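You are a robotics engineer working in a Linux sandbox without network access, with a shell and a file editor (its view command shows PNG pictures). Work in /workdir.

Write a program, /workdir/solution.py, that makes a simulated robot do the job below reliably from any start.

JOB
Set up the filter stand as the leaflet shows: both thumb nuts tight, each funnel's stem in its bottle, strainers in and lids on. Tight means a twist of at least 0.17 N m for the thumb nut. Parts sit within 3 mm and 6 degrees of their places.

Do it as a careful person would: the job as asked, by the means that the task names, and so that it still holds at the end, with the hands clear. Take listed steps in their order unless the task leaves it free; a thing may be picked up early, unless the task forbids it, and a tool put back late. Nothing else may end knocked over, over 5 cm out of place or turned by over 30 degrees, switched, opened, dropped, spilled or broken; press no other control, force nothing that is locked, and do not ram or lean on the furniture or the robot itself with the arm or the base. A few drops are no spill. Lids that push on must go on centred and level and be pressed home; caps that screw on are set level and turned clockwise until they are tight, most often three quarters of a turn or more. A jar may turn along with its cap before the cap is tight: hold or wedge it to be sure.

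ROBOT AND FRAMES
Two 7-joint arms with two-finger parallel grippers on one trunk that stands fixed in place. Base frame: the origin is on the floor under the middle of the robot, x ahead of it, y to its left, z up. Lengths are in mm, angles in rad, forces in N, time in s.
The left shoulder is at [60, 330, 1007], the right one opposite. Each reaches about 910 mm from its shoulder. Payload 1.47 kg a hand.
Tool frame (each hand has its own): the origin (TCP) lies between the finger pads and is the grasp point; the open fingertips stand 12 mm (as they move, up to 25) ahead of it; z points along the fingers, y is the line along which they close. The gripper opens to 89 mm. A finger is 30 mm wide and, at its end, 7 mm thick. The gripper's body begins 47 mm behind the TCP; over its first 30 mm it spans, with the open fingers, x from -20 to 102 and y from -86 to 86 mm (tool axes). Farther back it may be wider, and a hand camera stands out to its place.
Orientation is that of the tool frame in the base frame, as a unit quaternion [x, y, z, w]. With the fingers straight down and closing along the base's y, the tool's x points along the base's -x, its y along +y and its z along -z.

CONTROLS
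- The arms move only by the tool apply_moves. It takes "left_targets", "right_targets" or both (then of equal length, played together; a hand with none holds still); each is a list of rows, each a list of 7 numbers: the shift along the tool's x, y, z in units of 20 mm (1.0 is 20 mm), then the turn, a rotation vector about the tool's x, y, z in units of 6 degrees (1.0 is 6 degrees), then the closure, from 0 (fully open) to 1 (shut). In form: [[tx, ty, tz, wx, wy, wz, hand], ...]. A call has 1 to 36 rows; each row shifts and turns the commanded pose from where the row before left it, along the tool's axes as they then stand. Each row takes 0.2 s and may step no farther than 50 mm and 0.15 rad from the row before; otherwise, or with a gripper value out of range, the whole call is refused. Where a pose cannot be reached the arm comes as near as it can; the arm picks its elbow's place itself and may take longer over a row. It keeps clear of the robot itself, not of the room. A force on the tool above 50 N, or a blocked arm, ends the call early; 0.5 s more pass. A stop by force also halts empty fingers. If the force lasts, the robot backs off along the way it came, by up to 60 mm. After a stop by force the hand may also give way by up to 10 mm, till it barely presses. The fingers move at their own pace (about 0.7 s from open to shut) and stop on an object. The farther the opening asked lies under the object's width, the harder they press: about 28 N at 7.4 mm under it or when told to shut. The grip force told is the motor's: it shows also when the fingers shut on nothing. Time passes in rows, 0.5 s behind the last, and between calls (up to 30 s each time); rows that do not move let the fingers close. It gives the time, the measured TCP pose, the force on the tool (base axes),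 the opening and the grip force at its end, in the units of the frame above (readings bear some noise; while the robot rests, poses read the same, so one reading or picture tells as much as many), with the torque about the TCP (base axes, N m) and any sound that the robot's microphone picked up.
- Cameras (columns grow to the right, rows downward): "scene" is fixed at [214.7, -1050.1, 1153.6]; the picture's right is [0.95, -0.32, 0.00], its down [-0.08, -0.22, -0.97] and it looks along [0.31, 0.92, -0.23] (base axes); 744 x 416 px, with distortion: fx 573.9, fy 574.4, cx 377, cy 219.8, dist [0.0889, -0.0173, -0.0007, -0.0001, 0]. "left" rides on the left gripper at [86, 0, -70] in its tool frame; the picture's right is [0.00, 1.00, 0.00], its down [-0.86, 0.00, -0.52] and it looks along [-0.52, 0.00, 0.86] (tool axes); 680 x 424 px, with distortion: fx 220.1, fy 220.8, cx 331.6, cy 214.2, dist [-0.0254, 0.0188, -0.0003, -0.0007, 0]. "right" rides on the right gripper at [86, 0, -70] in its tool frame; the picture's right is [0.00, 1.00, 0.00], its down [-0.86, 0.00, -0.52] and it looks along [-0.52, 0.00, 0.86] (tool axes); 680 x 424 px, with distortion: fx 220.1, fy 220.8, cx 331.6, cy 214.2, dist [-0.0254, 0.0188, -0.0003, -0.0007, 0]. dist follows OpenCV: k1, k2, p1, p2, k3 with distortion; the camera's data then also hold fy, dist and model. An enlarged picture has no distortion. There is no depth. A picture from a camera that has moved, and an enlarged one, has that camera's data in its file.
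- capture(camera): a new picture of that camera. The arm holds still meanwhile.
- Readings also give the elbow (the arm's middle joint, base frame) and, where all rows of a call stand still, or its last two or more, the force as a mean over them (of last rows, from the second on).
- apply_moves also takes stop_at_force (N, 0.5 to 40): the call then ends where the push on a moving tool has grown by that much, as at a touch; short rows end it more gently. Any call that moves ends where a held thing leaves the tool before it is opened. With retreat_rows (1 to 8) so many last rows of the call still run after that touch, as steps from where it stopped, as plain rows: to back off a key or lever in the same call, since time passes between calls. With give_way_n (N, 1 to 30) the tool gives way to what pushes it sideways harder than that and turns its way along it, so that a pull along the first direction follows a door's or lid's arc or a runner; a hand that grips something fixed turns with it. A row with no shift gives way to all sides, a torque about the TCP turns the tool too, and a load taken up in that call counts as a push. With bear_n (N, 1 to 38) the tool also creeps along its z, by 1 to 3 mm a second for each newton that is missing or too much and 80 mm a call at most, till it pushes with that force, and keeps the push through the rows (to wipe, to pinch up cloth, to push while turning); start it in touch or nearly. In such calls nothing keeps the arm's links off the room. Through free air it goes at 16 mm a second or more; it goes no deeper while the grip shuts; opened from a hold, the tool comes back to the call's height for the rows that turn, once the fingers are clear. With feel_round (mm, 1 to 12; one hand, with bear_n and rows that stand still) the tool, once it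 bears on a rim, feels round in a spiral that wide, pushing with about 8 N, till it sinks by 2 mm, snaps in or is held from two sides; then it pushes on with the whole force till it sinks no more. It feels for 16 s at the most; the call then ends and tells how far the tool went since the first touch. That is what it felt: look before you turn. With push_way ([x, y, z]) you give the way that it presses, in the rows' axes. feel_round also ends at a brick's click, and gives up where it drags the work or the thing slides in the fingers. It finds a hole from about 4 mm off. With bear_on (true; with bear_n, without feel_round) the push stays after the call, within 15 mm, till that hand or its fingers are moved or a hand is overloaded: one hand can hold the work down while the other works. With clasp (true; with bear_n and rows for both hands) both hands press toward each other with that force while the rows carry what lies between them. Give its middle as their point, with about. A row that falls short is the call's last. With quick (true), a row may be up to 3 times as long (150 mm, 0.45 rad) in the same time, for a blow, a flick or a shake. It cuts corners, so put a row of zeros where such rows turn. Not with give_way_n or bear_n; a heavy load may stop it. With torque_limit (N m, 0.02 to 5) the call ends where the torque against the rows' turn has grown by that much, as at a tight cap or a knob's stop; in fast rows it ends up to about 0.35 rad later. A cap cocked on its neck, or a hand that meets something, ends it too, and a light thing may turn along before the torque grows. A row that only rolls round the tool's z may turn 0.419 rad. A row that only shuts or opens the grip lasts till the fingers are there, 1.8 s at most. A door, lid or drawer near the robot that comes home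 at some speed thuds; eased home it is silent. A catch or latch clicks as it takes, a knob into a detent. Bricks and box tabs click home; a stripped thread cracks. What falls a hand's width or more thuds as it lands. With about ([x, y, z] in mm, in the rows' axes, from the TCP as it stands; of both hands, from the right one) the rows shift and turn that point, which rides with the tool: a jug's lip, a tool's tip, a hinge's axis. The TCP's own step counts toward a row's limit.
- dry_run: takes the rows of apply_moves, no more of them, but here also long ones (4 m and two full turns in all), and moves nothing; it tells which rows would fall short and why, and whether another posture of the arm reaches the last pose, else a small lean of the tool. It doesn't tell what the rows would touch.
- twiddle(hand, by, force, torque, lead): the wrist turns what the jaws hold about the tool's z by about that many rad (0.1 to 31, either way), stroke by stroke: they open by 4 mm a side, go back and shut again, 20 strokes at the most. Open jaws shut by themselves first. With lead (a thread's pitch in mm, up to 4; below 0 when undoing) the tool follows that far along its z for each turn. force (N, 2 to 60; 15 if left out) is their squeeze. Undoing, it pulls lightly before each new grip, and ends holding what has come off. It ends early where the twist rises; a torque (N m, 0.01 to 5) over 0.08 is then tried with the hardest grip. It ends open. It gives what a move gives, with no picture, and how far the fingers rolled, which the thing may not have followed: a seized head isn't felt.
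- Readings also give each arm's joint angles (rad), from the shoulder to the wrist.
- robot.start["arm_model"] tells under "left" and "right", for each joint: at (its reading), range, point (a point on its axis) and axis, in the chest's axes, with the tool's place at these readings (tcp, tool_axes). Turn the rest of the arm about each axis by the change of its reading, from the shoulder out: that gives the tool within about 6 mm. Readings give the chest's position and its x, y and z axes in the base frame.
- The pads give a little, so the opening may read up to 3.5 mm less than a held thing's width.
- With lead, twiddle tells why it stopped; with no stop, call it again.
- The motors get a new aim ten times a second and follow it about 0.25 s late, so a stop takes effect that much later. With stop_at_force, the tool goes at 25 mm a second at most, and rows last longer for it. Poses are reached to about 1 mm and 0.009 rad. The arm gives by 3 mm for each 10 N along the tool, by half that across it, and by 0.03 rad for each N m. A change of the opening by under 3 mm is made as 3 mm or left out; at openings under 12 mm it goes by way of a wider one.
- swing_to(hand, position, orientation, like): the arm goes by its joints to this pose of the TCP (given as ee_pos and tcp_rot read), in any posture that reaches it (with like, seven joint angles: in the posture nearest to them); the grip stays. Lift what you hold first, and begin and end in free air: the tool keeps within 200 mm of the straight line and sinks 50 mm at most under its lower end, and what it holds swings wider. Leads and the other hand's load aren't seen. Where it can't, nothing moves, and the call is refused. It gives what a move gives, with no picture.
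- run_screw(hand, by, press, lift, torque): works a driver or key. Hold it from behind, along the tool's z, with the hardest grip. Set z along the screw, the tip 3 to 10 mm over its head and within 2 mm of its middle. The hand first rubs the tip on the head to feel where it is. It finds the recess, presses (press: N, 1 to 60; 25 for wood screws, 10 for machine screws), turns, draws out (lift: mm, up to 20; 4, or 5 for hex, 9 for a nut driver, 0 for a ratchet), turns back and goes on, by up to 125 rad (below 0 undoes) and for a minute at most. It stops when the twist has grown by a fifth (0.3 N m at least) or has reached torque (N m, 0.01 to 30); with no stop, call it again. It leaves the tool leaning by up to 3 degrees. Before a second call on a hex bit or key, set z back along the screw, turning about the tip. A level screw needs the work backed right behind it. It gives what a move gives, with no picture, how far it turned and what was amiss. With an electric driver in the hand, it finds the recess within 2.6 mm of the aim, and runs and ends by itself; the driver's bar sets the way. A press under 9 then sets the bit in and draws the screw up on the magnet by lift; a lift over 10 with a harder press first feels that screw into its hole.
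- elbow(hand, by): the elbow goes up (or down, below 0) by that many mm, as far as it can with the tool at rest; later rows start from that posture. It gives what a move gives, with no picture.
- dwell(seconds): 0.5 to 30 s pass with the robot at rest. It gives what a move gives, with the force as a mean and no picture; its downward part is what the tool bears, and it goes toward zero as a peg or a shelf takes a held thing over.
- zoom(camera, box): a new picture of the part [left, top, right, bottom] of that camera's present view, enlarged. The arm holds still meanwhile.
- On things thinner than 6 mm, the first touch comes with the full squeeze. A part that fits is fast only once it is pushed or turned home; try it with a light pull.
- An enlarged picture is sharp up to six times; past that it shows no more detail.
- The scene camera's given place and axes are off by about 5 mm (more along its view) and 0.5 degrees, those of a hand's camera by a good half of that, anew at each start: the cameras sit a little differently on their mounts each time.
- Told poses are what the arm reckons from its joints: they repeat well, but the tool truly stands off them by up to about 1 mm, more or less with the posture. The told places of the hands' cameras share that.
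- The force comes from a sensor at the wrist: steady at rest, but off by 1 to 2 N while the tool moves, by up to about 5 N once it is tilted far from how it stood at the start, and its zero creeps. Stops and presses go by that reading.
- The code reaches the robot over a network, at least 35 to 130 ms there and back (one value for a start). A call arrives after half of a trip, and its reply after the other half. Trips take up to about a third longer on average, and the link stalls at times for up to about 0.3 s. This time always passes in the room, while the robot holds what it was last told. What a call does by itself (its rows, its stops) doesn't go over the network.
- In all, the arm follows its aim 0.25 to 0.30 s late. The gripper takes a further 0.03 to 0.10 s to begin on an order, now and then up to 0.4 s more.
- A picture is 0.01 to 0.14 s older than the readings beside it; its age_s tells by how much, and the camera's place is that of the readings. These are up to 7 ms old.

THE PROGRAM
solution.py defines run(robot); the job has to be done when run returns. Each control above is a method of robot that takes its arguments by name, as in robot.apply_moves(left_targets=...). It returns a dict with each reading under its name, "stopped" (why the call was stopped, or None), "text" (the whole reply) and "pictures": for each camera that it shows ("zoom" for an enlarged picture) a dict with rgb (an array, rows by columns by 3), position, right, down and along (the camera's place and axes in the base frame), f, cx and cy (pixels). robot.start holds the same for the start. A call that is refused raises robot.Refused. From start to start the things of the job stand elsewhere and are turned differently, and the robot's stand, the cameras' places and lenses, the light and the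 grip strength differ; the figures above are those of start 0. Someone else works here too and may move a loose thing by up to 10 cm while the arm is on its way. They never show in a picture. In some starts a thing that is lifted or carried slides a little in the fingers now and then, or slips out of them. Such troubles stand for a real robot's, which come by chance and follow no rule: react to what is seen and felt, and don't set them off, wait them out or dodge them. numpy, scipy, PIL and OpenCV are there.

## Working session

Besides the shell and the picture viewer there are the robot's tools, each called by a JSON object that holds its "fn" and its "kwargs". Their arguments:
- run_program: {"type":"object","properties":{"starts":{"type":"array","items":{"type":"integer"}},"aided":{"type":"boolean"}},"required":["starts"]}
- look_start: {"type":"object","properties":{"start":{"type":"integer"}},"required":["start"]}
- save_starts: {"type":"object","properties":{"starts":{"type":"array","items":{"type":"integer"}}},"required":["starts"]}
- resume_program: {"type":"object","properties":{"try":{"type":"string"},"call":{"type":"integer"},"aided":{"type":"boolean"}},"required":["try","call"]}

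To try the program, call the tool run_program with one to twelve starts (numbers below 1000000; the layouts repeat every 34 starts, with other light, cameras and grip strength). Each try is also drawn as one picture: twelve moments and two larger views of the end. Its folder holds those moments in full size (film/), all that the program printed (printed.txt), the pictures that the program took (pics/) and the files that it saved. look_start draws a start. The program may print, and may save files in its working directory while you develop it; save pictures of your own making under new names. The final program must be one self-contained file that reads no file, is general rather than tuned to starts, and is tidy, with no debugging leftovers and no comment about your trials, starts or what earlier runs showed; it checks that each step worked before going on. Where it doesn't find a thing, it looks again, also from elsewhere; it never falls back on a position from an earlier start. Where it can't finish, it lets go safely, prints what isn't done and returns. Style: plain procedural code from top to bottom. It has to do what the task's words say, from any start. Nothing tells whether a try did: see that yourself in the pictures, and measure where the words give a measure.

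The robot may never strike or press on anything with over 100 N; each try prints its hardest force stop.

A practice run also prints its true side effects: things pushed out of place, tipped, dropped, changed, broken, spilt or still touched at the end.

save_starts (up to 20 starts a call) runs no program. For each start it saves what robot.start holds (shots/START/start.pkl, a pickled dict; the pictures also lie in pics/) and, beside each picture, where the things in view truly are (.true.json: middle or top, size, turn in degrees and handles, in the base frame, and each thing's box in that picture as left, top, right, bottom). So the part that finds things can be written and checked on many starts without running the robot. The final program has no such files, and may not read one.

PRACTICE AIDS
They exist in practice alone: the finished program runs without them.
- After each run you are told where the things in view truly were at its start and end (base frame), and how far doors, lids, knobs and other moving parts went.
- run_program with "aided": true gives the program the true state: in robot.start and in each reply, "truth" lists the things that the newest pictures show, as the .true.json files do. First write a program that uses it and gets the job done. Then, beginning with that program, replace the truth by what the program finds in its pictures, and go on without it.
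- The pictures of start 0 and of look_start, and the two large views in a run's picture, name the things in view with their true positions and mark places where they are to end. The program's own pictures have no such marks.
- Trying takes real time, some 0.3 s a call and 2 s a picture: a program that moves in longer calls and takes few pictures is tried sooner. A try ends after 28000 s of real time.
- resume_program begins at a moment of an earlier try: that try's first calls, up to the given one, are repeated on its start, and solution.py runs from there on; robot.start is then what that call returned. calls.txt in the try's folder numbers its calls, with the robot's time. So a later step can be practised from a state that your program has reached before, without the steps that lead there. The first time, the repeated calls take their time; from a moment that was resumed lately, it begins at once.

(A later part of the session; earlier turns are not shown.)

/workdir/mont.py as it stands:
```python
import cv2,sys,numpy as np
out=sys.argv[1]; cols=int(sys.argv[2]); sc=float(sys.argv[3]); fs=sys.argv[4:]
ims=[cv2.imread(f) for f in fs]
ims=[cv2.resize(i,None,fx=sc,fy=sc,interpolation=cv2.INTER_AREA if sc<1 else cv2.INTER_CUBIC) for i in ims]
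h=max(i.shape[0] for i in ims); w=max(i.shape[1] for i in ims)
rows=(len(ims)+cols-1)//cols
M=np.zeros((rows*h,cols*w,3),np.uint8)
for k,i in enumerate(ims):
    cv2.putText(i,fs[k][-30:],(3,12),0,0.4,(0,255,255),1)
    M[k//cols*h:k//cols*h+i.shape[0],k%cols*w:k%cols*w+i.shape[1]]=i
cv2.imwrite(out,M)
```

```bash
cd /workdir && P=runs/070_start241/pics; python3 mont.py v/a.png 4 0.55 $P/103_zoom.png $P/115_zoom.png $P/117_zoom.png $P/120_zoom.png $P/121_zoom.png $P/123_zoom.png $P/124_zoom.png $P/126_zoom.png $P/129_zoom.png $P/132_zoom.png $P/135_zoom.png $P/143_zoom.png $P/144_zoom.png $P/161_zoom.png $P/163_zoom.png $P/166_zoom.png; ls runs/070_start241 runs/070_start241/film; cat src/80_job.py
```

```text
runs/070_start241:
calls.txt
film
film.png
pics
printed.txt
solution.py

runs/070_start241/film:
00_0s.png
01_34s.png
02_94s.png
03_135s.png
04_217s.png
05_305s.png
06_467s.png
07_649s.png
08_804s.png
09_942s.png
10_1161s.png
11_1290s.png

# ---------------------------------------------------------------- moving a part to its place

# Where to aim, try by try, toward the camera's side and across. The camera can't tell how a post's foot swings its way.
ASIDES = ((0, 0), (0, 0), (1, 0), (-1, 0), (0, 1), (0, -1), (2, 0), (-2, 0), (0, 2), (0, -2))
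POST_ASIDES = [(0, 0)] + [(sign * 1.3 * i, 0) for i in range(1, 8) for sign in (1, -1)]

# The parts that are stacked over a hole of the bridge, and how far above the bridge's underside each has its foot.
STACKED = {"funnel": -56.0, "strainer": -14.2, "lid": 30.7}

# The twist (N m) at which a nut is tight, with a margin for the reading, and the twist past which it is not turned.
TIGHT, AMPLE = 0.19, 0.27


def placed_at(kind, side):
    return next(item for item in all_of(kind) if item.placed and item.side == side)


def seen_loose(hand, part):
    """Looks at a part that is about to be taken. One picture can't tell how high a toppled post lies."""
    freedoms = loose_freedoms(part.kind, part.pose)[:1 if part.kind == "post" and toppled(part) else 2]
    return refit(part, look_at(hand, part.kind, part.pose), freedoms)


def top_of(part):
    return carry(part.pose, (0, 0, height_of(part.kind)))


def hole_of(side):
    """The middle of the bridge's hole over a bottle."""
    holes = carry(all_of("bridge")[0].pose, [(-BOTTLE_X, 0, 0), (BOTTLE_X, 0, 0)])
    return holes[norm(holes - seat_of("bottle", side)[:3, 3]).argmin()]


def seat_of(kind, side):
    """Where a part belongs, going by the part on which it rests."""
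    base = all_of("base")[0].pose
    if kind in ("bottle", "post"):
        return base @ frame((side * BOTTLE_X, 0, 18) if kind == "bottle" else (side * POST_X, 0, 6))
    if kind in ("bridge", "nut"):
        studs = [top_of(placed_at("post", end)) for end in (-1, 1)]
        x, y, _ = studs[1] - studs[0]
        if kind == "nut":
            return upright(*studs[(side + 1) // 2][:2], TABLE + BRIDGE_TOP, yaw_of(base))
        return upright(*(studs[0] + studs[1])[:2] / 2, TABLE + BRIDGE_TOP - 12, np.arctan2(y, x))
    x, y, z = hole_of(side)
    if kind != "funnel":
        x, y, _ = top_of(placed_at("funnel" if kind == "strainer" else "strainer", side))
    return upright(x, y, z + STACKED[kind], yaw_of(base))


def look_at_bridge(hand, kind):
    """Measures the bridge; for a stacked part also its height, so that the camera's own error is the same in both."""
    bridge, rise = all_of("bridge")[0], 3 * (kind in STACKED)
    refit(bridge, look_at(hand, "bridge", bridge.pose), [free(4, 4, rise, yaw=0.6), free(9, 9, rise, yaw=1.5)])


def look_at_seat(hand, kind, side):
    """Measures anew the part on which a part is to rest."""
    if kind in ("nut", "strainer", "lid"):
        look_at_bridge(hand, kind)
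    seat = seat_of(kind, side)
    if kind in ("bridge", "nut"):
        posts = all_of("post") if kind == "bridge" else [placed_at("post", side)]
        under = min(posts, key=lambda post: norm(top_of(post) - carry(tool_of(hand), (86, 0, 0))))
        view = close_up(hand, carry(under.pose, [(0, 0, 150), (0, 0, 170)]), 14)
        freedoms, pivot = [free(4, 4), free(9, 9)], None
    else:
        below = {"bottle": "base", "post": "base", "funnel": "bridge", "strainer": "funnel", "lid": "strainer"}[kind]
        under = placed_at(below, side) if COUNTS[below] == 2 else all_of(below)[0]
        pivot = np.r_[seat[:2, 3], under.pose[2, 3] + height_of(below)]
        view = close_up(hand, pivot + 40 * np.array([(1, 0, 0), (-1, 0, 0), (0, 1, 0), (0, -1, 0)]))
        rise, yaw = 3 * (below == "bridge"), 0.6 * (COUNTS[below] == 1)
        freedoms = [free(3, 3, rise, yaw=yaw), free(10, 10, rise, yaw=6 * yaw)]
    if not refit(under, view, freedoms, pivot):
        all_of("base")[0].lost = True
        raise Trouble(f"the place for the {kind} is not seen")


def approach(part, seat):
    """Takes a hand over a part, again if the part shows elsewhere; gives the hand, its hold, and the move's end.

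    With no seat, the part is to be turned where it is. From here on it counts as lost until it is held,
    so that it is sought anew after any trouble.
    """
    for _ in range(4):
        sunk = TABLE - carry(part.pose, part_points(part.kind))[:, 2].min()
        part.pose = shifted(part.pose, max(0, sunk - 0.5) * UP)
        part.stood, part.lost = part.pose, True
        choice, pick, place, rest = plan_move(part, seat)
        hand, part.grip, hold = *choice[:2], inverse(part.pose) @ pick
        part.failed.append(choice)
        state.closure[hand] = closure_for(part.grip.width + 16)
        travel(hand, within_reach(hand, lifted(pick, rise_over(part, pick) + 25), 633))
        seen = seen_loose(hand, part)
        off = inverse(pick) @ part.pose @ hold
        if seen and norm(off[:3, 3]) < 7 and norm(turn_of(off)) < 6 * DEG:
            return hand, hold, place, rest
        if not seen:
            break
        part.failed.pop()
    raise Trouble(f"the {part.kind} is not where it was seen")


def take(hand, part, hold):
    """Lowers the open fingers round a part and shuts them, which centres it and turns a post square to the pads."""
    kind, width, pick = part.kind, part.grip.width, part.pose @ hold
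    slide(hand, lifted(pick, rise_over(part, pick) + 6))
    if drive(hand, steps_to(state.aim[hand], pick, 5) + [pick], stop_at_force=6):
        if (tool_of(hand) - pick)[2, 3] > 3:
            raise Trouble(f"the fingers met something on their way to the {kind}")
        slide(hand, lifted(tool_of(hand), 1.5))
    elif seen_loose(hand, part) and (off := norm((part.pose @ hold - tool_of(hand))[:2, 3])) > 0.7:
        if off > 12:
            raise Trouble(f"the {kind} is not between the fingers")
        settle(hand, shifted(pick, (part.pose @ hold - pick)[:3, 3] * (1, 1, 0)), tolerance=0.7)
    set_opening(hand, width + 3, *[width - 9] * 3)
    if abs(width_of(hand) - width + 1) > 3.5:
        raise Trouble(f"the fingers did not shut on the {kind}")
    part.in_hand = inverse(tool_of(hand)) @ part.pose
    gripped = carry(part.in_hand, (0, 0, part.grip.low + 6))
    squared = np.cross(part.in_hand[:3, :3] @ hold[:3, 1], (0, 1, 0)) * (kind == "post")
    part.in_hand = shifted(turned(part.in_hand, squared, gripped), (0, -gripped[1], 0))
    part.lost, part.taken_at, state.held[hand] = False, tool_of(hand), part


def look_in_hand(hand, part):
    """Measures how a part sits in the fingers, in which it may have slid down."""
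    tool = tool_of(hand)
    part.pose = tool @ part.in_hand
    freedoms = [free(2, 1.5, 2, 1, 2, 1 * (part.kind == "bridge"), tool), free(8, 2, 12, 2, 14, 2, tool)]
    if part.kind == "post":
        along = upright(0, 0, 0, heading_of(tool))
        freedoms = [free(0, 1.5, 3, 1, axes=along), free(6, 2, 12, 2, axes=along), free(6, 2, 8, 2, 12, axes=along)]
    falls = (12, 24, 36) if part.kind == "post" else (10, 20)
    if not refit(part, look_at(hand, part.kind, part.pose, 10), freedoms, carry(tool, (0, 0, 12)), falls):
        raise Trouble(f"the {part.kind} is not seen in the fingers")
    part.in_hand = inverse(tool) @ part.pose


def tool_at_seat(part, side, near):
    """The tool's pose that puts the held part in its seat, turned as nearly like the given pose as may be."""
    seat = seat_of(part.kind, side)
    turn = wrap(yaw_of(near @ part.in_hand) - yaw_of(seat))
    step = {"post": np.pi / 2, "bridge": np.pi}.get(part.kind)
    return seat @ frame(turn=(np.round(turn / step) * step if step else turn) * UP) @ inverse(part.in_hand)


def hover_over(hand, kind, place):
    """The tool's pose over a place from which the camera sees the seat past the held part."""
    aside = np.zeros(3)
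    if kind == "bridge":
        aside = place[:3, 1] * np.copysign(50, place[:3, 1] @ (shoulder(hand) - place[:3, 3]))
    elif kind not in ("bottle", "post"):
        aside = -(70 * (place[2, 0] > 0) * place[:3, 2] + 10 * (kind == "nut") * place[:3, 0]) * (1, 1, 0)
    return within_reach(hand, shifted(place, aside + (ENTRY[kind] + (42 if kind == "post" else 26)) * UP), 633)


def lower_in(hand, part, aim):
    """Lowers a held part from over its seat until it touches; gives how far the tool then is above its aim."""
    entry, nut = ENTRY[part.kind], part.kind == "nut"
    near, low = shifted(aim, min(entry, 20) * UP), shifted(aim, (5.5 if nut else -4) * UP)
    poses = steps_to(state.aim[hand], near, 5 if entry > 30 else 2) + steps_to(near, low, 2)
    drive(hand, poses + poses[-1:], stop_at_force=6 if nut else 8)
    part.pose = tool_of(hand) @ part.in_hand
    return (tool_of(hand) - aim)[2, 3]


def pulls(hand, raised, load):
    """Raises the hand to a pose just above; tells whether more than the given load then hangs on it."""
    stopped = drive(hand, steps_to(state.aim[hand], raised, 2) + [raised], stop_at_force=10)
    return bool(stopped) or load_on(hand) > load + 0.6


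def insert(hand, part, side, place):
    """Takes a held part to its seat and lowers it in; where it lands too high, tries again, then ever farther aside.

    A nut that pulls at the stand when it is raised for a new try has caught the thread after all.
    """
    kind, entry = part.kind, ENTRY[part.kind]
    for number, aside in enumerate(POST_ASIDES if kind == "post" else ASIDES):
        if number < 2 or number % 5 == 0:
            travel(hand, hover_over(hand, kind, place))
            look_in_hand(hand, part)
            look_at_seat(hand, kind, side)
            place = tool_at_seat(part, side, place)
        aim = shifted(place, carry(upright(0, 0, 0, heading_of(place)), (*aside, 0)))
        if norm((aim - state.aim[hand])[:2, 3]) > 15:
            slide(hand, shifted(aim, (entry + 20) * UP))
        settle(hand, shifted(aim, (entry + 4) * UP), carry(part.in_hand, (0, 0, entry)))
        load = load_on(hand) if kind == "nut" else None
        height = lower_in(hand, part, aim)
        if height < {"nut": entry - 1.8, "post": 6}.get(kind, 2.8 + 0.15 * number):
            return
        raised = shifted(tool_of(hand), max(2, entry + 5 - height) * UP)
        if kind != "nut":
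            slide(hand, raised, 8)
        elif pulls(hand, raised, load):
            lower_in(hand, part, aim)
            return
    raise Trouble(f"the {kind} does not go into its place")


def let_go(hand, part, shift=(0, 0, 0)):
    """Eases the hand, shifted by so much, then opens the fingers and draws them up clear of the part."""
    settle(hand, shifted(tool_of(hand), shift), tolerance=0.4)
    state.held[hand] = None
    set_opening(hand, *[part.grip.width + 9] * 3)
    slide(hand, lifted(state.aim[hand], rise_over(part, state.aim[hand]) + 6), 10)


def set_down(hand, part, place):
    """Lowers a held part until it touches, at about this pose of the tool, and lets go of it."""
    part.pose = place @ part.in_hand
    high, low = (within_reach(hand, shifted(place, (draw_out(part) + rise) * UP), 633) for rise in (35, 5))
    travel(hand, high)
    drive(hand, steps_to(state.aim[hand], low, 4) + steps_to(low, shifted(place, -10 * UP), 3), stop_at_force=4)
    part.pose = tool_of(hand) @ part.in_hand
    let_go(hand, part)


def look_back(hand, part, side):
    """Measures a part that was let go in its seat; it counts as lost if it does not show there.

    A small difference in height is the camera's own error and is taken out along the line of sight.
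    """
    slide(hand, within_reach(hand, shifted(state.aim[hand], 20 * UP), 633))
    if part.kind in STACKED:
        look_at_bridge(hand, part.kind)
    seat, oblong = seat_of(part.kind, side), part.kind == "bridge"
    part.pose = upright(*seat[:3, 3], yaw_of(part.pose))
    view = look_at(hand, part.kind, part.pose)
    freedoms = [free(3, 3, yaw=0.5 * oblong), free(5, 5, 8, 6, 6, 2 * oblong)]
    part.lost = not refit(part, view, [free(4, 4)] if part.kind == "post" else freedoms)
    rise, sight = (part.pose - seat)[2, 3], top_of(part) - view.pose[:3, 3]
    if abs(rise) < 3:
        part.pose = shifted(part.pose, -rise * sight / sight[2])


def off_centre(part, side):
    """The level shift that would bring a stacked part right over its hole in the bridge."""
    return (hole_of(side) - top_of(part)) * (1, 1, 0)


def sits_well(part, side, play):
    """Whether a part is down in its seat, a nut tight, and a stacked part within so much of its axis."""
    x, y, z = (part.pose - seat_of(part.kind, side))[:3, 3]
    centred = part.kind not in STACKED or norm(off_centre(part, side)) < play
    return (np.hypot(x, y) < 5 and -6 < z < 3 and lean_of(part.pose) < 4 * DEG and centred
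            and (part.tight or part.kind != "nut"))


def check_thread(hand, nut):
    """A nut that is upside down does not catch the thread, but sinks on down the stud."""
    poses = steps_to(state.aim[hand], shifted(state.aim[hand], -4 * UP), 2)
    if nut.pose[2, 3] < TABLE + BRIDGE_TOP + 6.8 and not drive(hand, poses + poses[-1:], stop_at_force=3):
        nut.in_hand = other_way_up(nut.in_hand)
        raise Trouble("the nut is upside down")


def turn_about(hand, start, axis, angle):
    """Turns the hand about an upright axis to so far clockwise from start; a nut that slips may end the move early."""
    now = wrap(heading_of(start) - heading_of(state.aim[hand]))
    angles = np.linspace(now, angle, int(abs(angle - now) / 0.14) + 2)
    stopped = drive(hand, [turned(start, -turn * UP, axis) for turn in (*angles[1:], angle)])
    if (stopped and "held thing" not in stopped) or norm(force_of(hand)) > 14:
        raise Trouble(f"the {hand} hand met something")


def light_stroke(hand, nut, start, axis):
    """Swings back, then turns a nut in a grip that slips easily; gives the twist that is left at the end."""
    turn_about(hand, start, axis, 0)
    set_opening(hand, *[nut.grip.width - 1.5] * 2)
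    turn_about(hand, start, axis, 2 * STROKE)
    twist = twist_of(hand)
    set_opening(hand, *[nut.grip.width + 9] * 2)
    return twist - twist_of(hand)


def firm_stroke(hand, nut, start, axis):
    """Turns a nut in the hardest grip, in small steps and no farther than is ample; gives the greatest twist felt.

    The sensor's zero changes along the stroke, so it is read on the swing back.
    """
    marks, zeros, hardest = np.linspace(0, 2 * STROKE, 7), [], 0.0
    for angle in marks[::-1]:
        turn_about(hand, start, axis, angle)
        zeros.insert(0, twist_of(hand))
    set_opening(hand, nut.grip.width + 3, nut.grip.width - 3, 0, 0)
    for angle in np.arange(0.04, 2 * STROKE, 0.04):
        turn_about(hand, start, axis, angle)
        hardest = max(hardest, twist_of(hand) - np.interp(angle, marks, zeros))
        if hardest > AMPLE:
            break
    set_opening(hand, *[nut.grip.width + 9] * 2)
    return hardest


def screw_down(hand, nut):
    """Swings the hand about the stud, stroke by stroke: lightly holding the nut until it drags, then firmly.

    Where the fingers slip short of an ample twist, three strokes have to show that it is tight.
    """
    start, state.held[hand] = tool_of(hand), None
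    axis = (start @ nut.in_hand)[:3, 3]
    lowest = start[2, 3] - (axis[2] - TABLE - BRIDGE_TOP) + 1
    dragged, twists = 0, []
    for number in range(45):
        start = shifted(start, -min(PITCH * STROKE / np.pi, start[2, 3] - lowest) * UP)
        if dragged < 2 and number < 30:
            dragged = dragged + 1 if abs(light_stroke(hand, nut, start, axis)) > 0.035 else 0
            continue
        twists.append(firm_stroke(hand, nut, start, axis))
        dragged = 2 if twists[-1] > TIGHT / 2 else 0
        nut.tight = twists[-1] > AMPLE or sum(twist > TIGHT for twist in twists) == 3
        if nut.tight:
            return
    raise Trouble("the nut does not come tight")


def lift(hand, part):
    slide(hand, shifted(state.aim[hand], draw_out(part) * UP), 10)


def put_to_rest(hand, part, place, rest):
    """Carries a part that was just taken to a rest on the table, where it is then sought anew."""
    lift(hand, part)
    set_down(hand, part, place)
    part.pose, part.stood, part.lost, part.failed = rest, rest, True, []


def move_on(part, side):
    """One move of a part: into its seat, where a nut is then screwed tight, or to a rest on the way there."""
    seat = seat_of(part.kind, side)
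    on_stud = part.kind == "nut" and norm((part.pose - seat)[:3, 3] * (2, 2, 1)) < 12
    hand, hold, place, rest = approach(part, None if on_stud else seat)
    take(hand, part, hold)
    if rest is not None:
        put_to_rest(hand, part, place, rest)
        return
    if not on_stud:
        lift(hand, part)
        insert(hand, part, side, place)
    if part.kind == "nut" and not on_stud:
        check_thread(hand, part)
    if part.kind == "nut":
        screw_down(hand, part)
    let_go(hand, part, np.clip(off_centre(part, side), -2, 2) + 0.7 * UP if part.kind in STACKED else (0, 0, 0))
    look_back(hand, part, side)


def set_aside(part, spot):
    hand, hold, place, rest = approach(part, spot)
    take(hand, part, hold)
    put_to_rest(hand, part, place, spot if rest is None else rest)


def clear_the_way():
    """Sets aside each part that the finished stand would hem in."""
    for part in (item for item in state.things if item.kind in ("nut", *STACKED) and hemmed_in(item, item.pose)):
        spot = next((pose for pose in spare_places(part) if not hemmed_in(part, pose)), None)
        try:
            if spot is not None:
                set_aside(part, spot)
        except Trouble as trouble:
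            print(f"Setting a {part.kind} aside: {trouble}.")
            free_hand(state.busy)
        if part.lost and not search_for(part):
            raise Trouble("a part is missing")


def make_room(part):
    """Sets the loose part that stands nearest to a cornered one aside, on open table."""
    points = carry(part.pose, part_points(part.kind))
    loose = [item for item in state.things if item.kind in ENTRY and not item.placed and item is not part]
    other = min(loose, key=lambda item: gap_to(item, points), default=None)
    rests = rests_for(other, 70) if other and gap_to(other, points) < 110 else ()
    spot = next((rest for _, rest in rests if norm((rest - part.pose)[:2, 3]) > 180), None)
    if spot is None:
        raise Trouble(f"there is no room to get at the {part.kind}")
    set_aside(other, spot)


def free_from_corner(part):
    """Pushes a cornered part gently toward open table or else makes room round it; it is then sought anew."""
    part.cornered, part.lost, push = False, True, plan_push(part)
    if push is None:
        make_room(part)
        return
    hand, start, end = push
    state.closure[hand] = 1.0
    travel(hand, within_reach(hand, shifted(start, 75 * UP), 633))
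    slide(hand, within_reach(hand, shifted(start, 55 * UP), 633))
    if drive(hand, steps_to(state.aim[hand], start, 5) + [start], stop_at_force=5):
        raise Trouble(f"the fingers met something beside the {part.kind}")
    drive(hand, steps_to(start, end, 4) + [end], stop_at_force=5)
    way = (tool_of(hand) - start)[:3, 3] * (1, 1, 0)
    part.pose = shifted(part.pose, way)
    for shift in (-way / 6, 60 * UP):
        slide(hand, within_reach(hand, shifted(state.aim[hand], shift), 633), 10)


def free_hand(hand):
    """Puts back what a hand holds, or draws its open fingers up."""
    part = state.held[hand]
    if part:
        try:
            set_down(hand, part, part.taken_at)
        except Trouble as trouble:
            print(f"Putting the {part.kind} back: {trouble}.")
            part.pose = tool_of(hand) @ part.in_hand
        part.lost, state.held[hand] = True, None
    if tool_of(hand)[2, 3] < TABLE + 280:
        set_opening(hand, *[max(width_of(hand), 88.8 * (1 - state.closure[hand])) + 6] * 2)
        drive(hand, steps_to(state.aim[hand], within_reach(hand, lifted(state.aim[hand], 60), 633), 10))


def mount(kind, side):
    """Puts a part of this kind in its place, with new tries where a step fails.

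    A toppled part goes first, as it may roll away. One that no grip reaches goes last and is freed first.
    """
    loose = [item for item in all_of(kind) if not item.placed]
    for item in loose:
        item.lost, item.cornered = item.lost or toppled(item), False
    play = 1.5
    for _ in range(18):
        try:
            seat = seat_of(kind, side)
            if not all(search_for(item, [] if item.placed else [seat]) for item in state.things if item.lost):
                break
            part = min(loose, key=lambda item: ((way := norm((item.pose - seat)[:2, 3])) > 15, item.cornered,
                                                not toppled(item), way))
            if sits_well(part, side, play):
                part.pose = upright(*top_of(part)[:2], seat_of(kind, side)[2, 3], yaw_of(part.pose))
                part.placed, part.side = True, side
                return
            in_seat = norm((part.pose - seat)[:2, 3]) < 15
            play = min(3.0, play + 0.25 * in_seat)
            if part.cornered and not in_seat:
                free_from_corner(part)
            else:
                move_on(part, side)
        except Trouble as trouble:
            print(f"With a {kind}: {trouble}.")
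            free_hand(state.busy)
    raise Trouble(f"a {kind} could not be put in its place")
```

View /workdir/v/a.png

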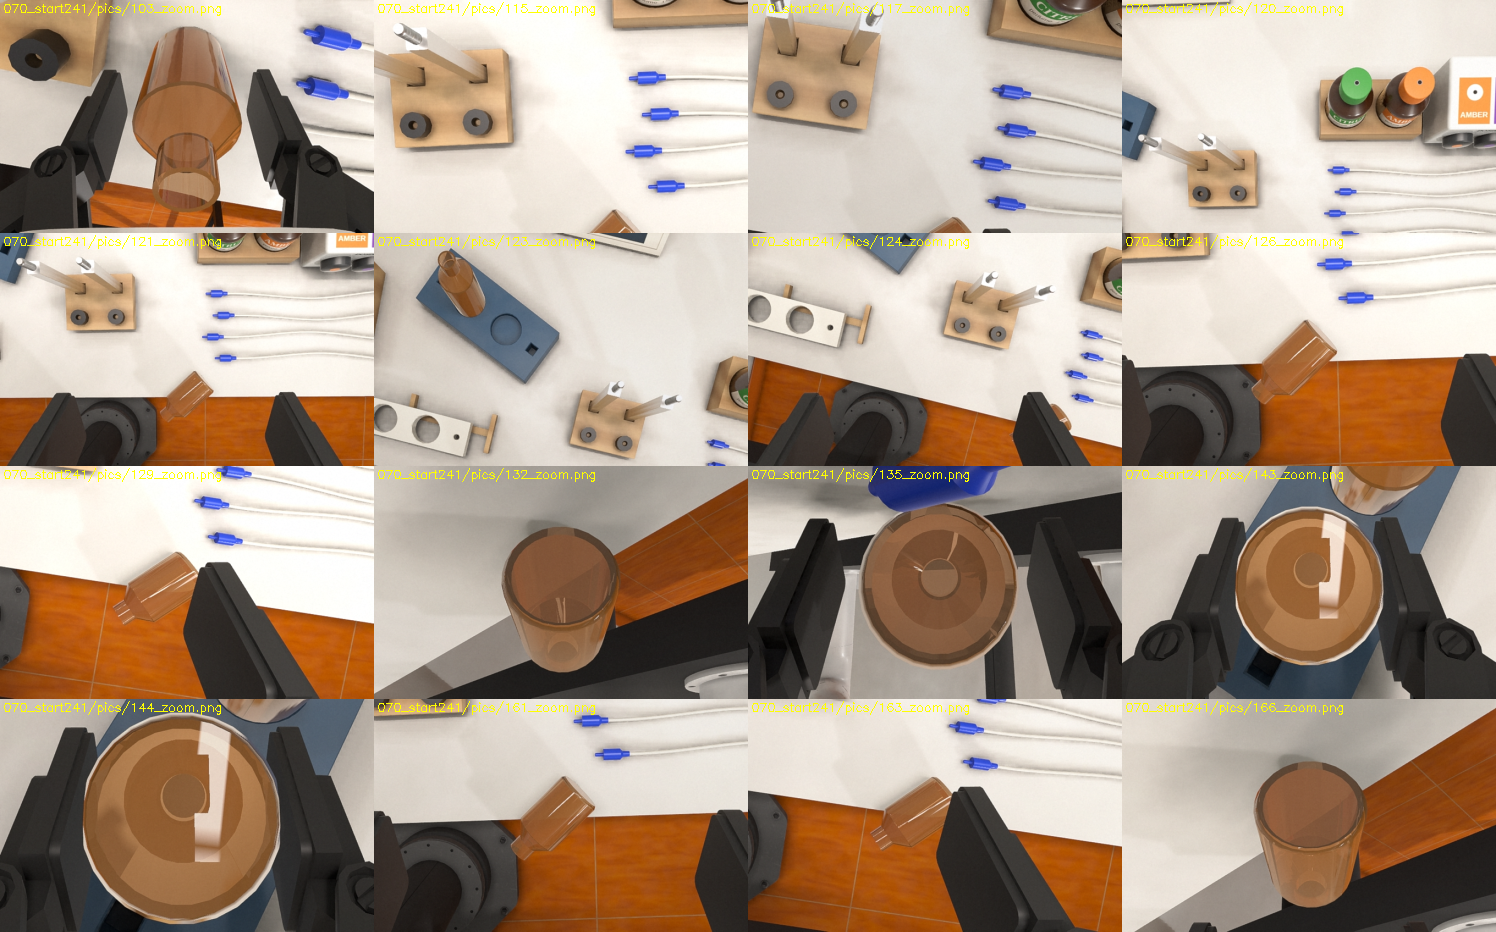

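```bash
cd /workdir && cat src/60_look.py src/65_find.py
```

```text
# ---------------------------------------------------------------- looking

# The share of its outline that has to lie on edges of an enlarged picture for a part to count as seen.
SEEN = 0.24


def hand_view(hand, picture):
    view = make_view(picture, state.correction[hand], width=width_of(hand))
    view.hand, view.tool = hand, view.told @ inverse(state.mount[hand])
    return view


def zoom(hand, box):
    return hand_view(hand, call("zoom", camera=hand, box=[int(value) for value in box])["pictures"]["zoom"])


def close_up(hand, points, margin=8.0):
    """An enlarged picture that takes in the points."""
    lens = state.lens[hand]
    lens.pose = tool_of(hand) @ state.mount[hand] @ state.correction[hand]
    pixels, depth = project(lens, points)
    size = np.array(lens.rgb.shape[1::-1], float)
    pixels = np.clip(pixels[depth > 10] if (depth > 10).any() else size[None] / 2, 0, size)
    border = margin * lens.fx / max(depth.min(), 80)
    half = size * np.clip(((np.ptp(pixels, axis=0) / 2 + border) / size).max(), 1 / 11, 0.5)
    middle = np.clip((pixels.min(axis=0) + pixels.max(axis=0)) / 2, half, size - half)
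    return zoom(hand, (*(middle - half), *(middle + half)))


def look_at(hand, kind, pose, margin=8.0):
    return close_up(hand, carry(pose, part_points(kind)), margin)


def calibrate(hand):
    """Finds how the hand's camera truly sits from its view of the open fingers; tells whether they showed well."""
    state.correction[hand] = np.eye(4)
    edges = FINGER_EDGES.reshape(-1, 3)
    views = [close_up(hand, carry(tool_of(hand), edges * (1, side, 1)), 6) for side in (-1, 1)]
    tool, camera = views[0].tool, views[0].told
    for view in views:
        view.tool = None
    seen, score, _ = fit("fingers", tool, views, free(4, 4, 9, 0, 0.5, 0.5, camera), pivot=carry(tool, (0, 0, 10)),
                         spacing=0.7)
    state.correction[hand] = inverse(camera) @ tool @ inverse(seen) @ camera
    return score > 0.6


def refit(item, view, freedoms, pivot=None, falls=()):
    """Brings a thing's pose up to date; tells whether it shows.

    More freedom, or a pose lower by one of the falls, is taken only where it fits clearly better.
    """
    others = [other for other in state.things if other is not item and not other.lost]
    needed, best = SEEN, None
    for fall, freedom in [(0, freedom) for freedom in freedoms] + [(fall, freedoms[-1]) for fall in falls]:
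        pose, score, wary = fit(item.kind, shifted(item.pose, -fall * UP), [view], freedom, others, pivot,
                                spacing=1.0 if item.kind in ("nut", "post") else 2.0)
        if not on_twin(item.kind, pose, others):
            best = pose if score > needed and (item.placed or wary > SEEN / 2) else best
            needed = max(needed, 1.15 * score, SEEN + 0.08)
    if best is not None:
        move_to(item, best)
    return best is not None

# ---------------------------------------------------------------- finding the parts

# The plan of the table: the x and y of its corner, its cells' size, and its columns (along x) and rows.
CORNER, CELL, CELLS = np.array([270.0, -520.0]), 1.5, (420, 770)

# Colours as (green / the table's green, red / green, blue / green).
COLOURS = {"base": (0.5, 0.8, 1.22), "rack": (0.8, 1.2, 0.76), "bridge": (1.15, 1.0, 0.98), "lid": (0.32, 2.8, 0.98),
           "bottle": (0.44, 1.42, 0.66), "funnel": (0.62, 0.95, 1.0), "strainer": (0.32, 0.96, 1.02),
           "nut": (0.38, 1.0, 1.0)}

# The heights above the table at which a part may stand, the height and radii of its ring, and where its colour is.
RINGS = {"lid": ((0,), 9.5, (27,), 18), "bottle": ((0,), 92, (10.5,), 15), "funnel": ((0, 10), 82, (27, 24.6), 9),
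         "strainer": ((0, 38), 51, (27, 23.3), 9), "nut": ((26, 0), 13, (12.2,), 8),
         "bridge": ((0, 5, 10), 12, (24,), 27)}


def tint_of(view):
    """The picture's log colours against the table's, and a fourth channel that is 0 where the gripper is."""
    if view.tint is None:
        pixels = view.rgb[::6, ::6].reshape(-1, 3).astype(np.float32) + 3
        light = pixels.mean(axis=1)
        table = (np.ptp(pixels, axis=1) < 0.22 * light) & (light > np.percentile(light, 35))
        tint = np.log((view.rgb.astype(np.float32) + 3) / np.median(pixels[table] if table.any() else pixels, axis=0))
        rows, columns = np.mgrid[4:tint.shape[0]:8, 4:tint.shape[1]:8]
        rays = np.stack([(columns - view.cx) / view.fx, (rows - view.cy) / view.fy, np.ones(rows.shape)], axis=-1)
        clear = in_sight(view, carry(view.pose, 400 * rays.reshape(-1, 3))) | (rows.ravel() < 8)
        clear = cv2.resize(clear.reshape(rows.shape).astype(np.float32), tint.shape[1::-1]) > 0.99
        view.tint = np.dstack([tint, clear]).astype(np.float32)
    return view.tint


def from_above(views, z):
    """The level at height z as the pictures show it: its mean colour, and the edges on which they agree."""
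    colour, edges = np.zeros((*CELLS[::-1], 3), np.float32), np.zeros(CELLS[::-1], np.complex64)
    count = np.zeros(CELLS[::-1], np.float32)
    level = np.array([[CELL, 0, CORNER[0]], [0, CELL, CORNER[1]], [0, 0, z], [0, 0, 1]])
    for view in views:
        plan = cv2.warpPerspective(tint_of(view), pinhole(view) @ level, CELLS,
                                   flags=cv2.INTER_LINEAR | cv2.WARP_INVERSE_MAP)
        seen = cv2.erode((plan[..., 3] > 0.99).astype(np.uint8), np.ones((3, 3)))
        left, top, width, height = cv2.boundingRect(seen)
        if width and height:
            part = np.s_[top:top + height, left:left + width]
            plan, seen = plan[part][..., :3], seen[part]
            slope = cv2.Scharr(plan, cv2.CV_32F, 1, 0) + 1j * cv2.Scharr(plan, cv2.CV_32F, 0, 1)
            doubled = (slope ** 2).sum(axis=2)
            edges[part] += seen * doubled / (abs(doubled) + 2.0)
            colour[part] += seen[..., None] * plan
            count[part] += seen
    return colour / np.maximum(count, 1)[..., None], edges / (count + 0.3)


def likeness(kind, colour):
    """From 0 to 1, how near log colours are to a part's own."""
    red, green, blue = np.moveaxis(colour, -1, 0)
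    off = (np.stack([green, red - green, blue - green], axis=-1) - np.log(COLOURS[kind]).astype(np.float32))
    return np.exp(-0.5 * norm(off / np.float32((0.3, 0.3 if kind == "lid" else 0.11, 0.15))) ** 2)


def along_ring(image, radius, edges=False):
    """For each cell, the mean of a plan along a ring round it, or how well its edges follow that ring."""
    steps = np.arange(-int(radius / CELL) - 3, int(radius / CELL) + 4) * CELL
    spot = steps[None] + 1j * steps[:, None]
    ring = np.exp(-0.5 * (abs(spot) - radius) ** 2)
    ring /= ring.sum()
    if not edges:
        return cv2.filter2D(image, -1, ring)
    ring = ring * np.exp(2j * np.angle(spot))
    return cv2.filter2D(image.real.copy(), -1, ring.real) + cv2.filter2D(image.imag.copy(), -1, ring.imag)


def ring_spots(kind, views):
    """Poses at which the pictures show a part's ring in its colour, the clearest first."""
    feet, height, radii, tinted = RINGS[kind]
    spots = []
    for foot in feet:
        colour, edges = from_above(views, TABLE + foot + height)
        score = (np.mean([along_ring(edges, radius, edges=True) for radius in radii], axis=0)
                 * np.sqrt(np.maximum(along_ring(likeness(kind, colour), tinted), 0)))
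        if kind in ("funnel", "strainer"):
            score *= 1 - along_ring(likeness("rack", colour), 25.5)
        for row, column in zip(*np.nonzero((score == ndimage.maximum_filter(score, 15)) & (score > 0.08))):
            spots.append((score[row, column], upright(*(CORNER + CELL * np.array([column, row])), TABLE + foot)))
    return sorted(spots, key=lambda spot: -spot[0])


def patch_spots(kind, views):
    """Poses that the large patches of a part's colour give, the largest first."""
    colour, _ = from_above(views, TABLE + height_of(kind))
    mask = cv2.morphologyEx((likeness(kind, colour) > 0.35).astype(np.uint8), cv2.MORPH_OPEN, np.ones((5, 5)))
    full = 4 * SHAPES[kind][0].a[0] * SHAPES[kind][0].b[0] / CELL ** 2
    spots = []
    for contour in cv2.findContours(mask, cv2.RETR_EXTERNAL, cv2.CHAIN_APPROX_SIMPLE)[0]:
        middle, (length, width), angle = cv2.minAreaRect(contour)
        if length * width > 0.45 * full:
            yaw = (angle + 90 * (length < width)) * DEG
            spots.append((min(length * width / full, 1), upright(*(CORNER + CELL * np.array(middle)), TABLE, yaw)))
    return sorted(spots, key=lambda spot: -spot[0])


def bridge_spots(views):
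    """Poses that pairs of rings give which lie as far apart as the bridge's holes."""
    spots = []
    for (one, a), (other, b) in itertools.combinations(ring_spots("bridge", views)[:30], 2):
        x, y, z = (a - b)[:3, 3]
        if abs(np.hypot(x, y) - 2 * BOTTLE_X) < 5 and abs(z) < 6:
            spots.append((np.sqrt(one * other), upright(*(a + b)[:3, 3] / 2, np.arctan2(y, x))))
    return sorted(spots, key=lambda spot: -spot[0])


def best_views(kind, pose, views, count=3):
    """The pictures that show a part at this pose most nearly whole and from above."""
    points = carry(pose, part_points(kind))
    ranks = [in_sight(view, points).mean() - norm((view.pose - pose)[:2, 3]) / 2000 for view in views]
    return [views[i] for i in np.argsort(ranks)[::-1][:count] if ranks[i] > 0.4]


def find(kind, views, count, known):
    """Up to so many parts of a kind that the pictures show apart from the known things, the surest first."""
    if kind in ("base", "rack"):
        spots, freedom = patch_spots(kind, views), free(25, 25, yaw=6)
    elif kind == "bridge":
        spots, freedom = bridge_spots(views), None
    else:
        spots, freedom = ring_spots(kind, views), free(3, 3)
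    solid = [item for item in known if item.kind not in ("rack", "block")]
    for rack in (item for item in known if item.kind == "rack" and kind in ("funnel", "strainer")):
        spots = [(clearness, pose) for clearness, pose in spots
                 if (gap_to(rack, pose[None, :3, 3] * (1, 1, 0) + (TABLE + 40) * UP) < 0) == (pose[2, 3] > TABLE)]
    found, tried = [], []
    for clearness, pose in spots:
        top = carry(pose, [(0, 0, height_of(kind))])
        taken = any(gap_to(item, top * (1, 1, 0) + item.pose[2, 3] * UP + 0.9 * height_of(item.kind) * UP) < 5
                    for item in solid)
        again = any(norm((pose - other)[:3, 3]) < 8 for other in tried)
        if taken or again or len(tried) >= count + 4 or (found and clearness < 0.3 * spots[0][0]):
            continue
        tried.append(pose)
        ways = free(4, 4, 6, 18, 5, 3, pose) if freedom is None else freedom
        pose, score, _ = fit(kind, pose, best_views(kind, pose, views), ways, solid, spacing=3.0)
        if score > SURE[kind]:
            found.append((score * np.sqrt(clearness), thing(kind, pose)))
    parts = []
    for _, part in sorted(found, key=lambda pair: -pair[0]):
        if all(norm((part.pose - other.pose)[:2, 3]) > 22 for other in parts):
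            parts.append(part)
    return parts[:count]


def find_posts(nuts, views):
    """The block and its posts, which stand in a row beside the two nuts."""
    x, y, _ = (nuts[0].pose - nuts[-1].pose)[:3, 3] if nuts else (0, 0, 0)
    options = []
    for yaw in np.arctan2(y, x) + np.array([0, np.pi]) if abs(np.hypot(x, y) - 60) < 5 else ():
        block = upright(*(nuts[0].pose + nuts[1].pose)[:2, 3] / 2, TABLE, yaw) @ frame((0, 25, 0))
        for nut in nuts:
            nut.pose = upright(*nut.pose[:3, 3], yaw)
        poses = [block @ frame((side * 30, 22, 6)) for side in (-1, 1)]
        fits = [fit("post", pose, best_views("post", pose, views), free(2, 2), spacing=3.0) for pose in poses]
        posts = [thing("post", pose) for pose, score, _ in fits if score > SURE["post"]]
        options.append((sum(score for _, score, _ in fits), [thing("block", block)] + posts))
    return max(options, key=lambda option: option[0])[1] if options else []


def find_borders(bare):
    """From the plan of the bare table: the x of its front edge, the y of the side wall, and the leaflet.

    The leaflet's foot is the long straight border behind the parts.
    """
    front, wall = (bare.mean(axis=0) > 0.2).argmax(), np.flatnonzero(bare.mean(axis=1) > 0.3)[-1]
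    border = ndimage.correlate1d(bare.astype(np.float32), (1, 0, 0, 0, -1), axis=1, mode="nearest")
    border[:, :front + int(320 / CELL)] = 0
    tent, options = SHAPES["leaflet"][0], []
    for yaw in np.arange(-18, 19) * DEG:
        ends = carry(upright(50, 150, 0, yaw), np.outer((-1, 1), (0, tent.b[0] / CELL, 0)))
        line = cv2.line(np.zeros((301, 101), np.float32), *np.rint(ends[:, :2]).astype(int).tolist(), 1)
        _, score, _, cell = cv2.minMaxLoc(cv2.filter2D(border, -1, line, borderType=cv2.BORDER_CONSTANT))
        options.append((score, upright(*(CORNER + CELL * np.array(cell)), TABLE, yaw)))
    leaflet = thing("leaflet", max(options, key=first)[1] @ frame((tent.a[0], 0, 0)))
    return *(CORNER + CELL * np.array([front, wall - 3])), leaflet


# The share of its outline that has to lie on edges for a part to count as seen.
SURE = {"base": 0.25, "rack": 0.2, "bridge": 0.22, "lid": 0.25, "bottle": 0.22, "funnel": 0.15, "strainer": 0.15,
        "nut": 0.28, "post": 0.2}
```

```bash
cd /workdir && cat src/30_fit.py; cat t75.py; cat build.sh
```

```text
# ---------------------------------------------------------------- fitting shapes to pictures

def project(view, points):
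    """Pixels and depths of points of the room."""
    local = carry(inverse(view.pose), points)
    depth = local[..., 2]
    x, y = np.moveaxis(local[..., :2] / np.maximum(depth, 1.0)[..., None], -1, 0)
    k1, k2, p1, p2, k3 = view.dist
    r2 = np.minimum(x * x + y * y, 4.0)
    gain = 1 + r2 * (k1 + r2 * (k2 + r2 * k3))
    u = x * gain + 2 * p1 * x * y + p2 * (r2 + 2 * x * x)
    v = y * gain + p1 * (r2 + 2 * y * y) + 2 * p2 * x * y
    pixels = np.stack([view.fx * u + view.cx, view.fy * v + view.cy], axis=-1)
    return np.where(depth[..., None] > 10, pixels, -1e4), depth


def pinhole(view):
    """The matrix that takes points of the room to an enlarged picture's pixels, times their depths."""
    return np.array([[view.fx, 0, view.cx], [0, view.fy, view.cy], [0, 0, 1]]) @ inverse(view.pose)[:3]


def sample(image, pixels):
    return cv2.remap(image, pixels.astype(np.float32), None, cv2.INTER_LINEAR)


def make_view(picture, correction, tool=None, width=0.0):
    told = np.eye(4)
    told[:3] = np.c_[picture["right"], picture["down"], picture["along"], picture["position"]]
    told[:3, :3] = Rotation.from_matrix(told[:3, :3]).as_matrix()
    return SimpleNamespace(told=told, pose=told @ correction, tool=tool, width=width, rgb=picture["rgb"],
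                           fx=picture["f"], fy=picture.get("fy", picture["f"]), cx=picture["cx"], cy=picture["cy"],
                           dist=picture.get("dist", (0, 0, 0, 0, 0)), tint=None, mask=None)


def slopes_of(view):
    """The picture's colour slopes along its columns and rows, and the slope that mere grain gives."""
    smooth = cv2.GaussianBlur(view.rgb.astype(np.float32), (0, 0), 1.0)
    light = cv2.blur(smooth.mean(axis=2), (31, 31))[..., None] + 40
    du, dv = (cv2.Scharr(smooth, cv2.CV_32F, i, 1 - i) / (32 * light) for i in (1, 0))
    return du, dv, max(0.004, 3 * np.percentile(norm(du[::3, ::3]), 40))


def in_sight(view, points, others=()):
    """Which points the picture shows, neither behind the gripper nor behind one of the other parts."""
    pixels, _ = project(view, points)
    size = np.array(view.rgb.shape[1::-1])
    seen = ((pixels > 3) & (pixels < size - 4)).all(axis=1)
    eye = view.pose[:3, 3]
    if view.tool is not None:
        local = inverse(view.tool)
        seen &= ~behind_boxes(hand_boxes(view.width)[1:], carry(local, points), carry(local, eye))
    for other in others:
        local = inverse(other.pose)
        if seen.any():
            seen[seen] = ~hidden(other.kind, carry(local, points[seen]), carry(local, eye))
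    return seen


def find_edges(view, slopes, kind, pose, reach, others, spacing):
    """For each visible point of a part's outline: the picture's edges within reach across it.

    Gives the points, the direction in the room in which each is measured, the edges' offsets (mm), their weights,
    the size of a pixel there and how many points crowd there; None if the part is out of sight.
    """
    points, ways = outline(kind, carry(inverse(pose), view.pose[:3, 3]), spacing)
    points, ways = carry(pose, points), ways @ pose[:3, :3].T
    across = np.cross(ways, points - view.pose[:3, 3])
    seen = in_sight(view, points, others) & (norm(across) > 0.15 * norm(points - view.pose[:3, 3]))
    if seen.sum() < 8:
        return None
    points, ways, across = points[seen], ways[seen], across[seen] / norm(across[seen])[:, None]
    pixels, _ = project(view, points)
    along = project(view, points + 0.1 * ways)[0] - pixels
    along /= norm(along)[:, None]
    normal = along[:, ::-1] * (1, -1)
    scale = ((project(view, points + 0.1 * across)[0] - pixels) * normal).sum(axis=1) * 10
    normal, scale = normal * np.sign(scale)[:, None], abs(scale)
    count = int(min(120, reach * np.median(scale))) + 4
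    steps = np.arange(-count, count + 1)
    du, dv, grain = slopes
    line = pixels[:, None] + steps[:, None] * normal[:, None]
    gu, gv = [sum(sample(d, line + t * along[:, None]) for t in (-1.5, 0, 1.5)) / 3 for d in (du, dv)]
    strength = norm(gu * normal[:, None, :1] + gv * normal[:, None, 1:])
    askew = norm(gu * along[:, None, :1] + gv * along[:, None, 1:])
    before, here, after = strength[:, :-2], strength[:, 1:-1], strength[:, 2:]
    weight = here ** 2 / (here ** 2 + grain ** 2 + 6 * askew[:, 1:-1] ** 2) * (0.6 + 0.4 * here / (here + 6 * grain))
    weight *= (here > before) & (here >= after)
    weight *= 1 if view.mask is None else sample(view.mask, line[:, 1:-1])
    offset = steps[1:-1] + 0.5 * (before - after) / np.minimum(before - 2 * here + after, -1e-9)
    best = np.argsort(-weight, axis=1)[:, :int(5 + reach)]
    weight, offset = np.take_along_axis(weight, best, 1), np.take_along_axis(offset, best, 1)
    crowd = np.exp(-0.5 * (distance.cdist(pixels, pixels) / (2.5 * scale)) ** 2).sum(axis=0)
    return points, across, np.where(weight > 0, offset, 0) / scale[:, None], weight, 1 / scale, crowd


def agreement(moves, offset, weight, width):
    """How well each outline point, moved across by so much, lies on an edge of the picture."""
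    return weight * np.exp(-0.5 * ((offset - moves[..., None]) / width[:, None]) ** 2)


def fit(kind, pose, views, freedom, others=(), pivot=None, spacing=2.0):
    """The pose near the given one at which a part's outline lies best on the pictures' edges.

    freedom has a row (shift, turn) for each way in which the part may be off, as long as it may be off.
    Gives the pose, the share of the visible outline that lies on edges, and a warier share,
    in which lines that crowd count once and a short outline counts for little.
    """
    freedom = np.array(freedom, float)
    pivot = carry(pose, (0, 0, height_of(kind))) if pivot is None else pivot
    random, pictures = np.random.default_rng(0), [(view, slopes_of(view)) for view in views]
    start, total, score, wary = pose, np.zeros(len(freedom)), 0.0, 0.0
    size = np.mean(norm(carry(pose, outline(kind, np.array([90.0, 0, 400]), 6)[0]) - pivot))
    reach = (norm(freedom[:, :3]) + 1.3 * size * norm(freedom[:, 3:])).max() * 1.3
    for stage, widths in enumerate(((1.0, 0.7), (0.6, 0.4), (0.3, 0.25, 0.2))):
        found = [find_edges(*picture, kind, pose, (reach, 3.0, 1.5)[stage], others, spacing * (1.5, 1, 1)[stage])
                 for picture in pictures]
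        found = [edges for edges in found if edges is not None]
        if not found:
            return start, 0.0, 0.0
        columns = min(edges[2].shape[1] for edges in found)
        points, across, pixel, crowd = (np.concatenate([edges[i] for edges in found]) for i in (0, 1, 4, 5))
        offset, weight = (np.vstack([edges[i][:, :columns] for edges in found]) for i in (2, 3))
        centre = pivot + total @ freedom[:, :3]
        effect = np.c_[across, np.cross(points - centre, across)] @ freedom.T
        trials = np.zeros((1, len(freedom)))
        if stage == 0:
            trials = np.vstack([trials, random.uniform(-1, 1, (400 * len(freedom), len(freedom)))])
            trials[1::2] *= 0.5
            blur = np.hypot(max(0.8, reach / 10), 0.6 * pixel)
            grid = np.linspace(-reach * 1.5, reach * 1.5, 121)
            table = agreement(np.tile(grid[:, None], (1, len(points))), offset, weight, blur).max(axis=2)
            index = np.clip(np.rint((trials @ effect.T - grid[0]) / (grid[1] - grid[0])), 0, 120).astype(int)
            trials = trials[np.argsort(-table[index, np.arange(len(points))].sum(axis=1))[:10]]
        elif stage == 1:
            nudge = 1.0 / np.maximum(abs(effect).mean(axis=0) * 1.5, 1.0)
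            trials = np.vstack([trials, np.diag(nudge), -np.diag(nudge)])
        for width in np.repeat(widths, 3):
            blur = np.hypot(width, 0.5 * pixel)
            match = agreement(trials @ effect.T, offset, weight, blur)
            pull = match / (match.sum(axis=2, keepdims=True) + 0.1) * weight / blur[:, None] ** 2
            stiffness = np.einsum("ni,tn,nj->tij", effect, pull.sum(axis=2), effect, optimize=True)
            force = (pull * offset).sum(axis=2) @ effect - 4 * total
            trials = np.linalg.solve(stiffness + 4 * np.eye(len(freedom)), force[..., None])[..., 0]
        matches = agreement(trials @ effect.T, offset, weight, blur).max(axis=2)
        scores = matches.mean(axis=1)
        step = trials[scores.argmax()] @ freedom
        total = total + trials[scores.argmax()]
        pose = shifted(turned(pose, step[3:], centre), step[:3])
        score, wary = scores.max(), (matches[scores.argmax()] / crowd).sum() / ((1 / crowd).sum() + 12)
    return pose, score, wary


def free(x=0.0, y=0.0, z=0.0, roll=0.0, pitch=0.0, yaw=0.0, axes=np.eye(4)):
    """Rows of freedom for fit: shifts (mm) along and turns (degrees) about the axes of a pose."""
    rows = np.diag([x, y, z, roll * DEG, pitch * DEG, yaw * DEG])
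    rows = rows[rows.any(axis=1)]
    return np.c_[rows[:, :3] @ axes[:3, :3].T, rows[:, 3:] @ axes[:3, :3].T]

exec(open('t30.py').read().split("if __name__")[0])
import json
from PIL import Image
def pic(run,n):
    f='runs/%s/pics/%03d_zoom'%(run,n); d=json.load(open(f+'.json')); d['rgb']=np.array(Image.open(f+'.png').convert('RGB')); return d
ims=[]
for run,base,pairs,lids in (('068_start233',(618,83,-153),((683,684),(707,708)),((588,65),(651,98))),('068_start232',(614,147,-91),((675,676),(698,699)),((615,111),(615,182)))):
    setup(int(run[-3:])%34); hand='left'
    ns=sorted(int(f[-12:-9]) for f in glob.glob('runs/%s/pics/*_zoom.png'%run))
    def view(n,w=88.8):
        v=make_view(pic(run,n),state.correction[hand],width=w); v.hand=hand; v.tool=v.told@inverse(state.mount[hand]); return v
    state.correction[hand]=np.eye(4); vs=[view(n) for n in ns[:2]]; tool,cam=vs[0].tool,vs[0].told
    for v in vs: v.tool=None
    seen,sc,_=fit("fingers", tool, vs, free(4, 4, 9, 0, 0.5, 0.5, cam), pivot=carry(tool, (0, 0, 10)),spacing=0.7)
    state.correction[hand]=inverse(cam)@tool@inverse(seen)@cam; print(run,'cal',sc)
    for a,b in pairs:
        va,vb=view(a,23),view(b,23); B=upright(*base[:2],892.5,base[2]*DEG)
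        holes=carry(B,[(-36,0,0),(36,0,0)])
        oth=[thing(k,upright(*h[:2],892.5+STACKED[k])) for h in holes for k in ('funnel','strainer')]
        Bf,s,_=fit('bridge',B,[va],free(4,4,3,yaw=0.6),oth); holes=carry(Bf,[(-36,0,0),(36,0,0)])
        L=min(lids,key=lambda l:norm(l-vb.tool[:2,3])); h=holes[norm(holes[:,:2]-L).argmin()]
        Lf,s2,_=fit('lid',upright(*L,h[2]+30.7),[vb],free(5,5,8,6,6))
        print(a,'bridge',Bf[:3,3].round(2),round(yaw_of(Bf)/DEG,2),'%.2f'%s,'hole',h.round(2),'lid',Lf[:3,3].round(2),(turn_of(Lf)/DEG).round(2),'%.2f'%s2,'true',L,'cam',vb.pose[:3,3].round())
        ims+=[draw(va,[('bridge',Bf,oth)],1,''),draw(vb,[('lid',Lf,[])],1,'')]
sheet(ims,2)
#!/bin/bash
# build.sh            -> final ; build.sh dev [extra.py] -> with dev wrapper
cd /workdir
if [ -z "$1" ]; then cat src/[1-9]*.py > solution.py; else cat src/[1-9]*.py dev.py $2 > solution.py; fi
python3 -m py_compile solution.py && wc -l solution.py
```

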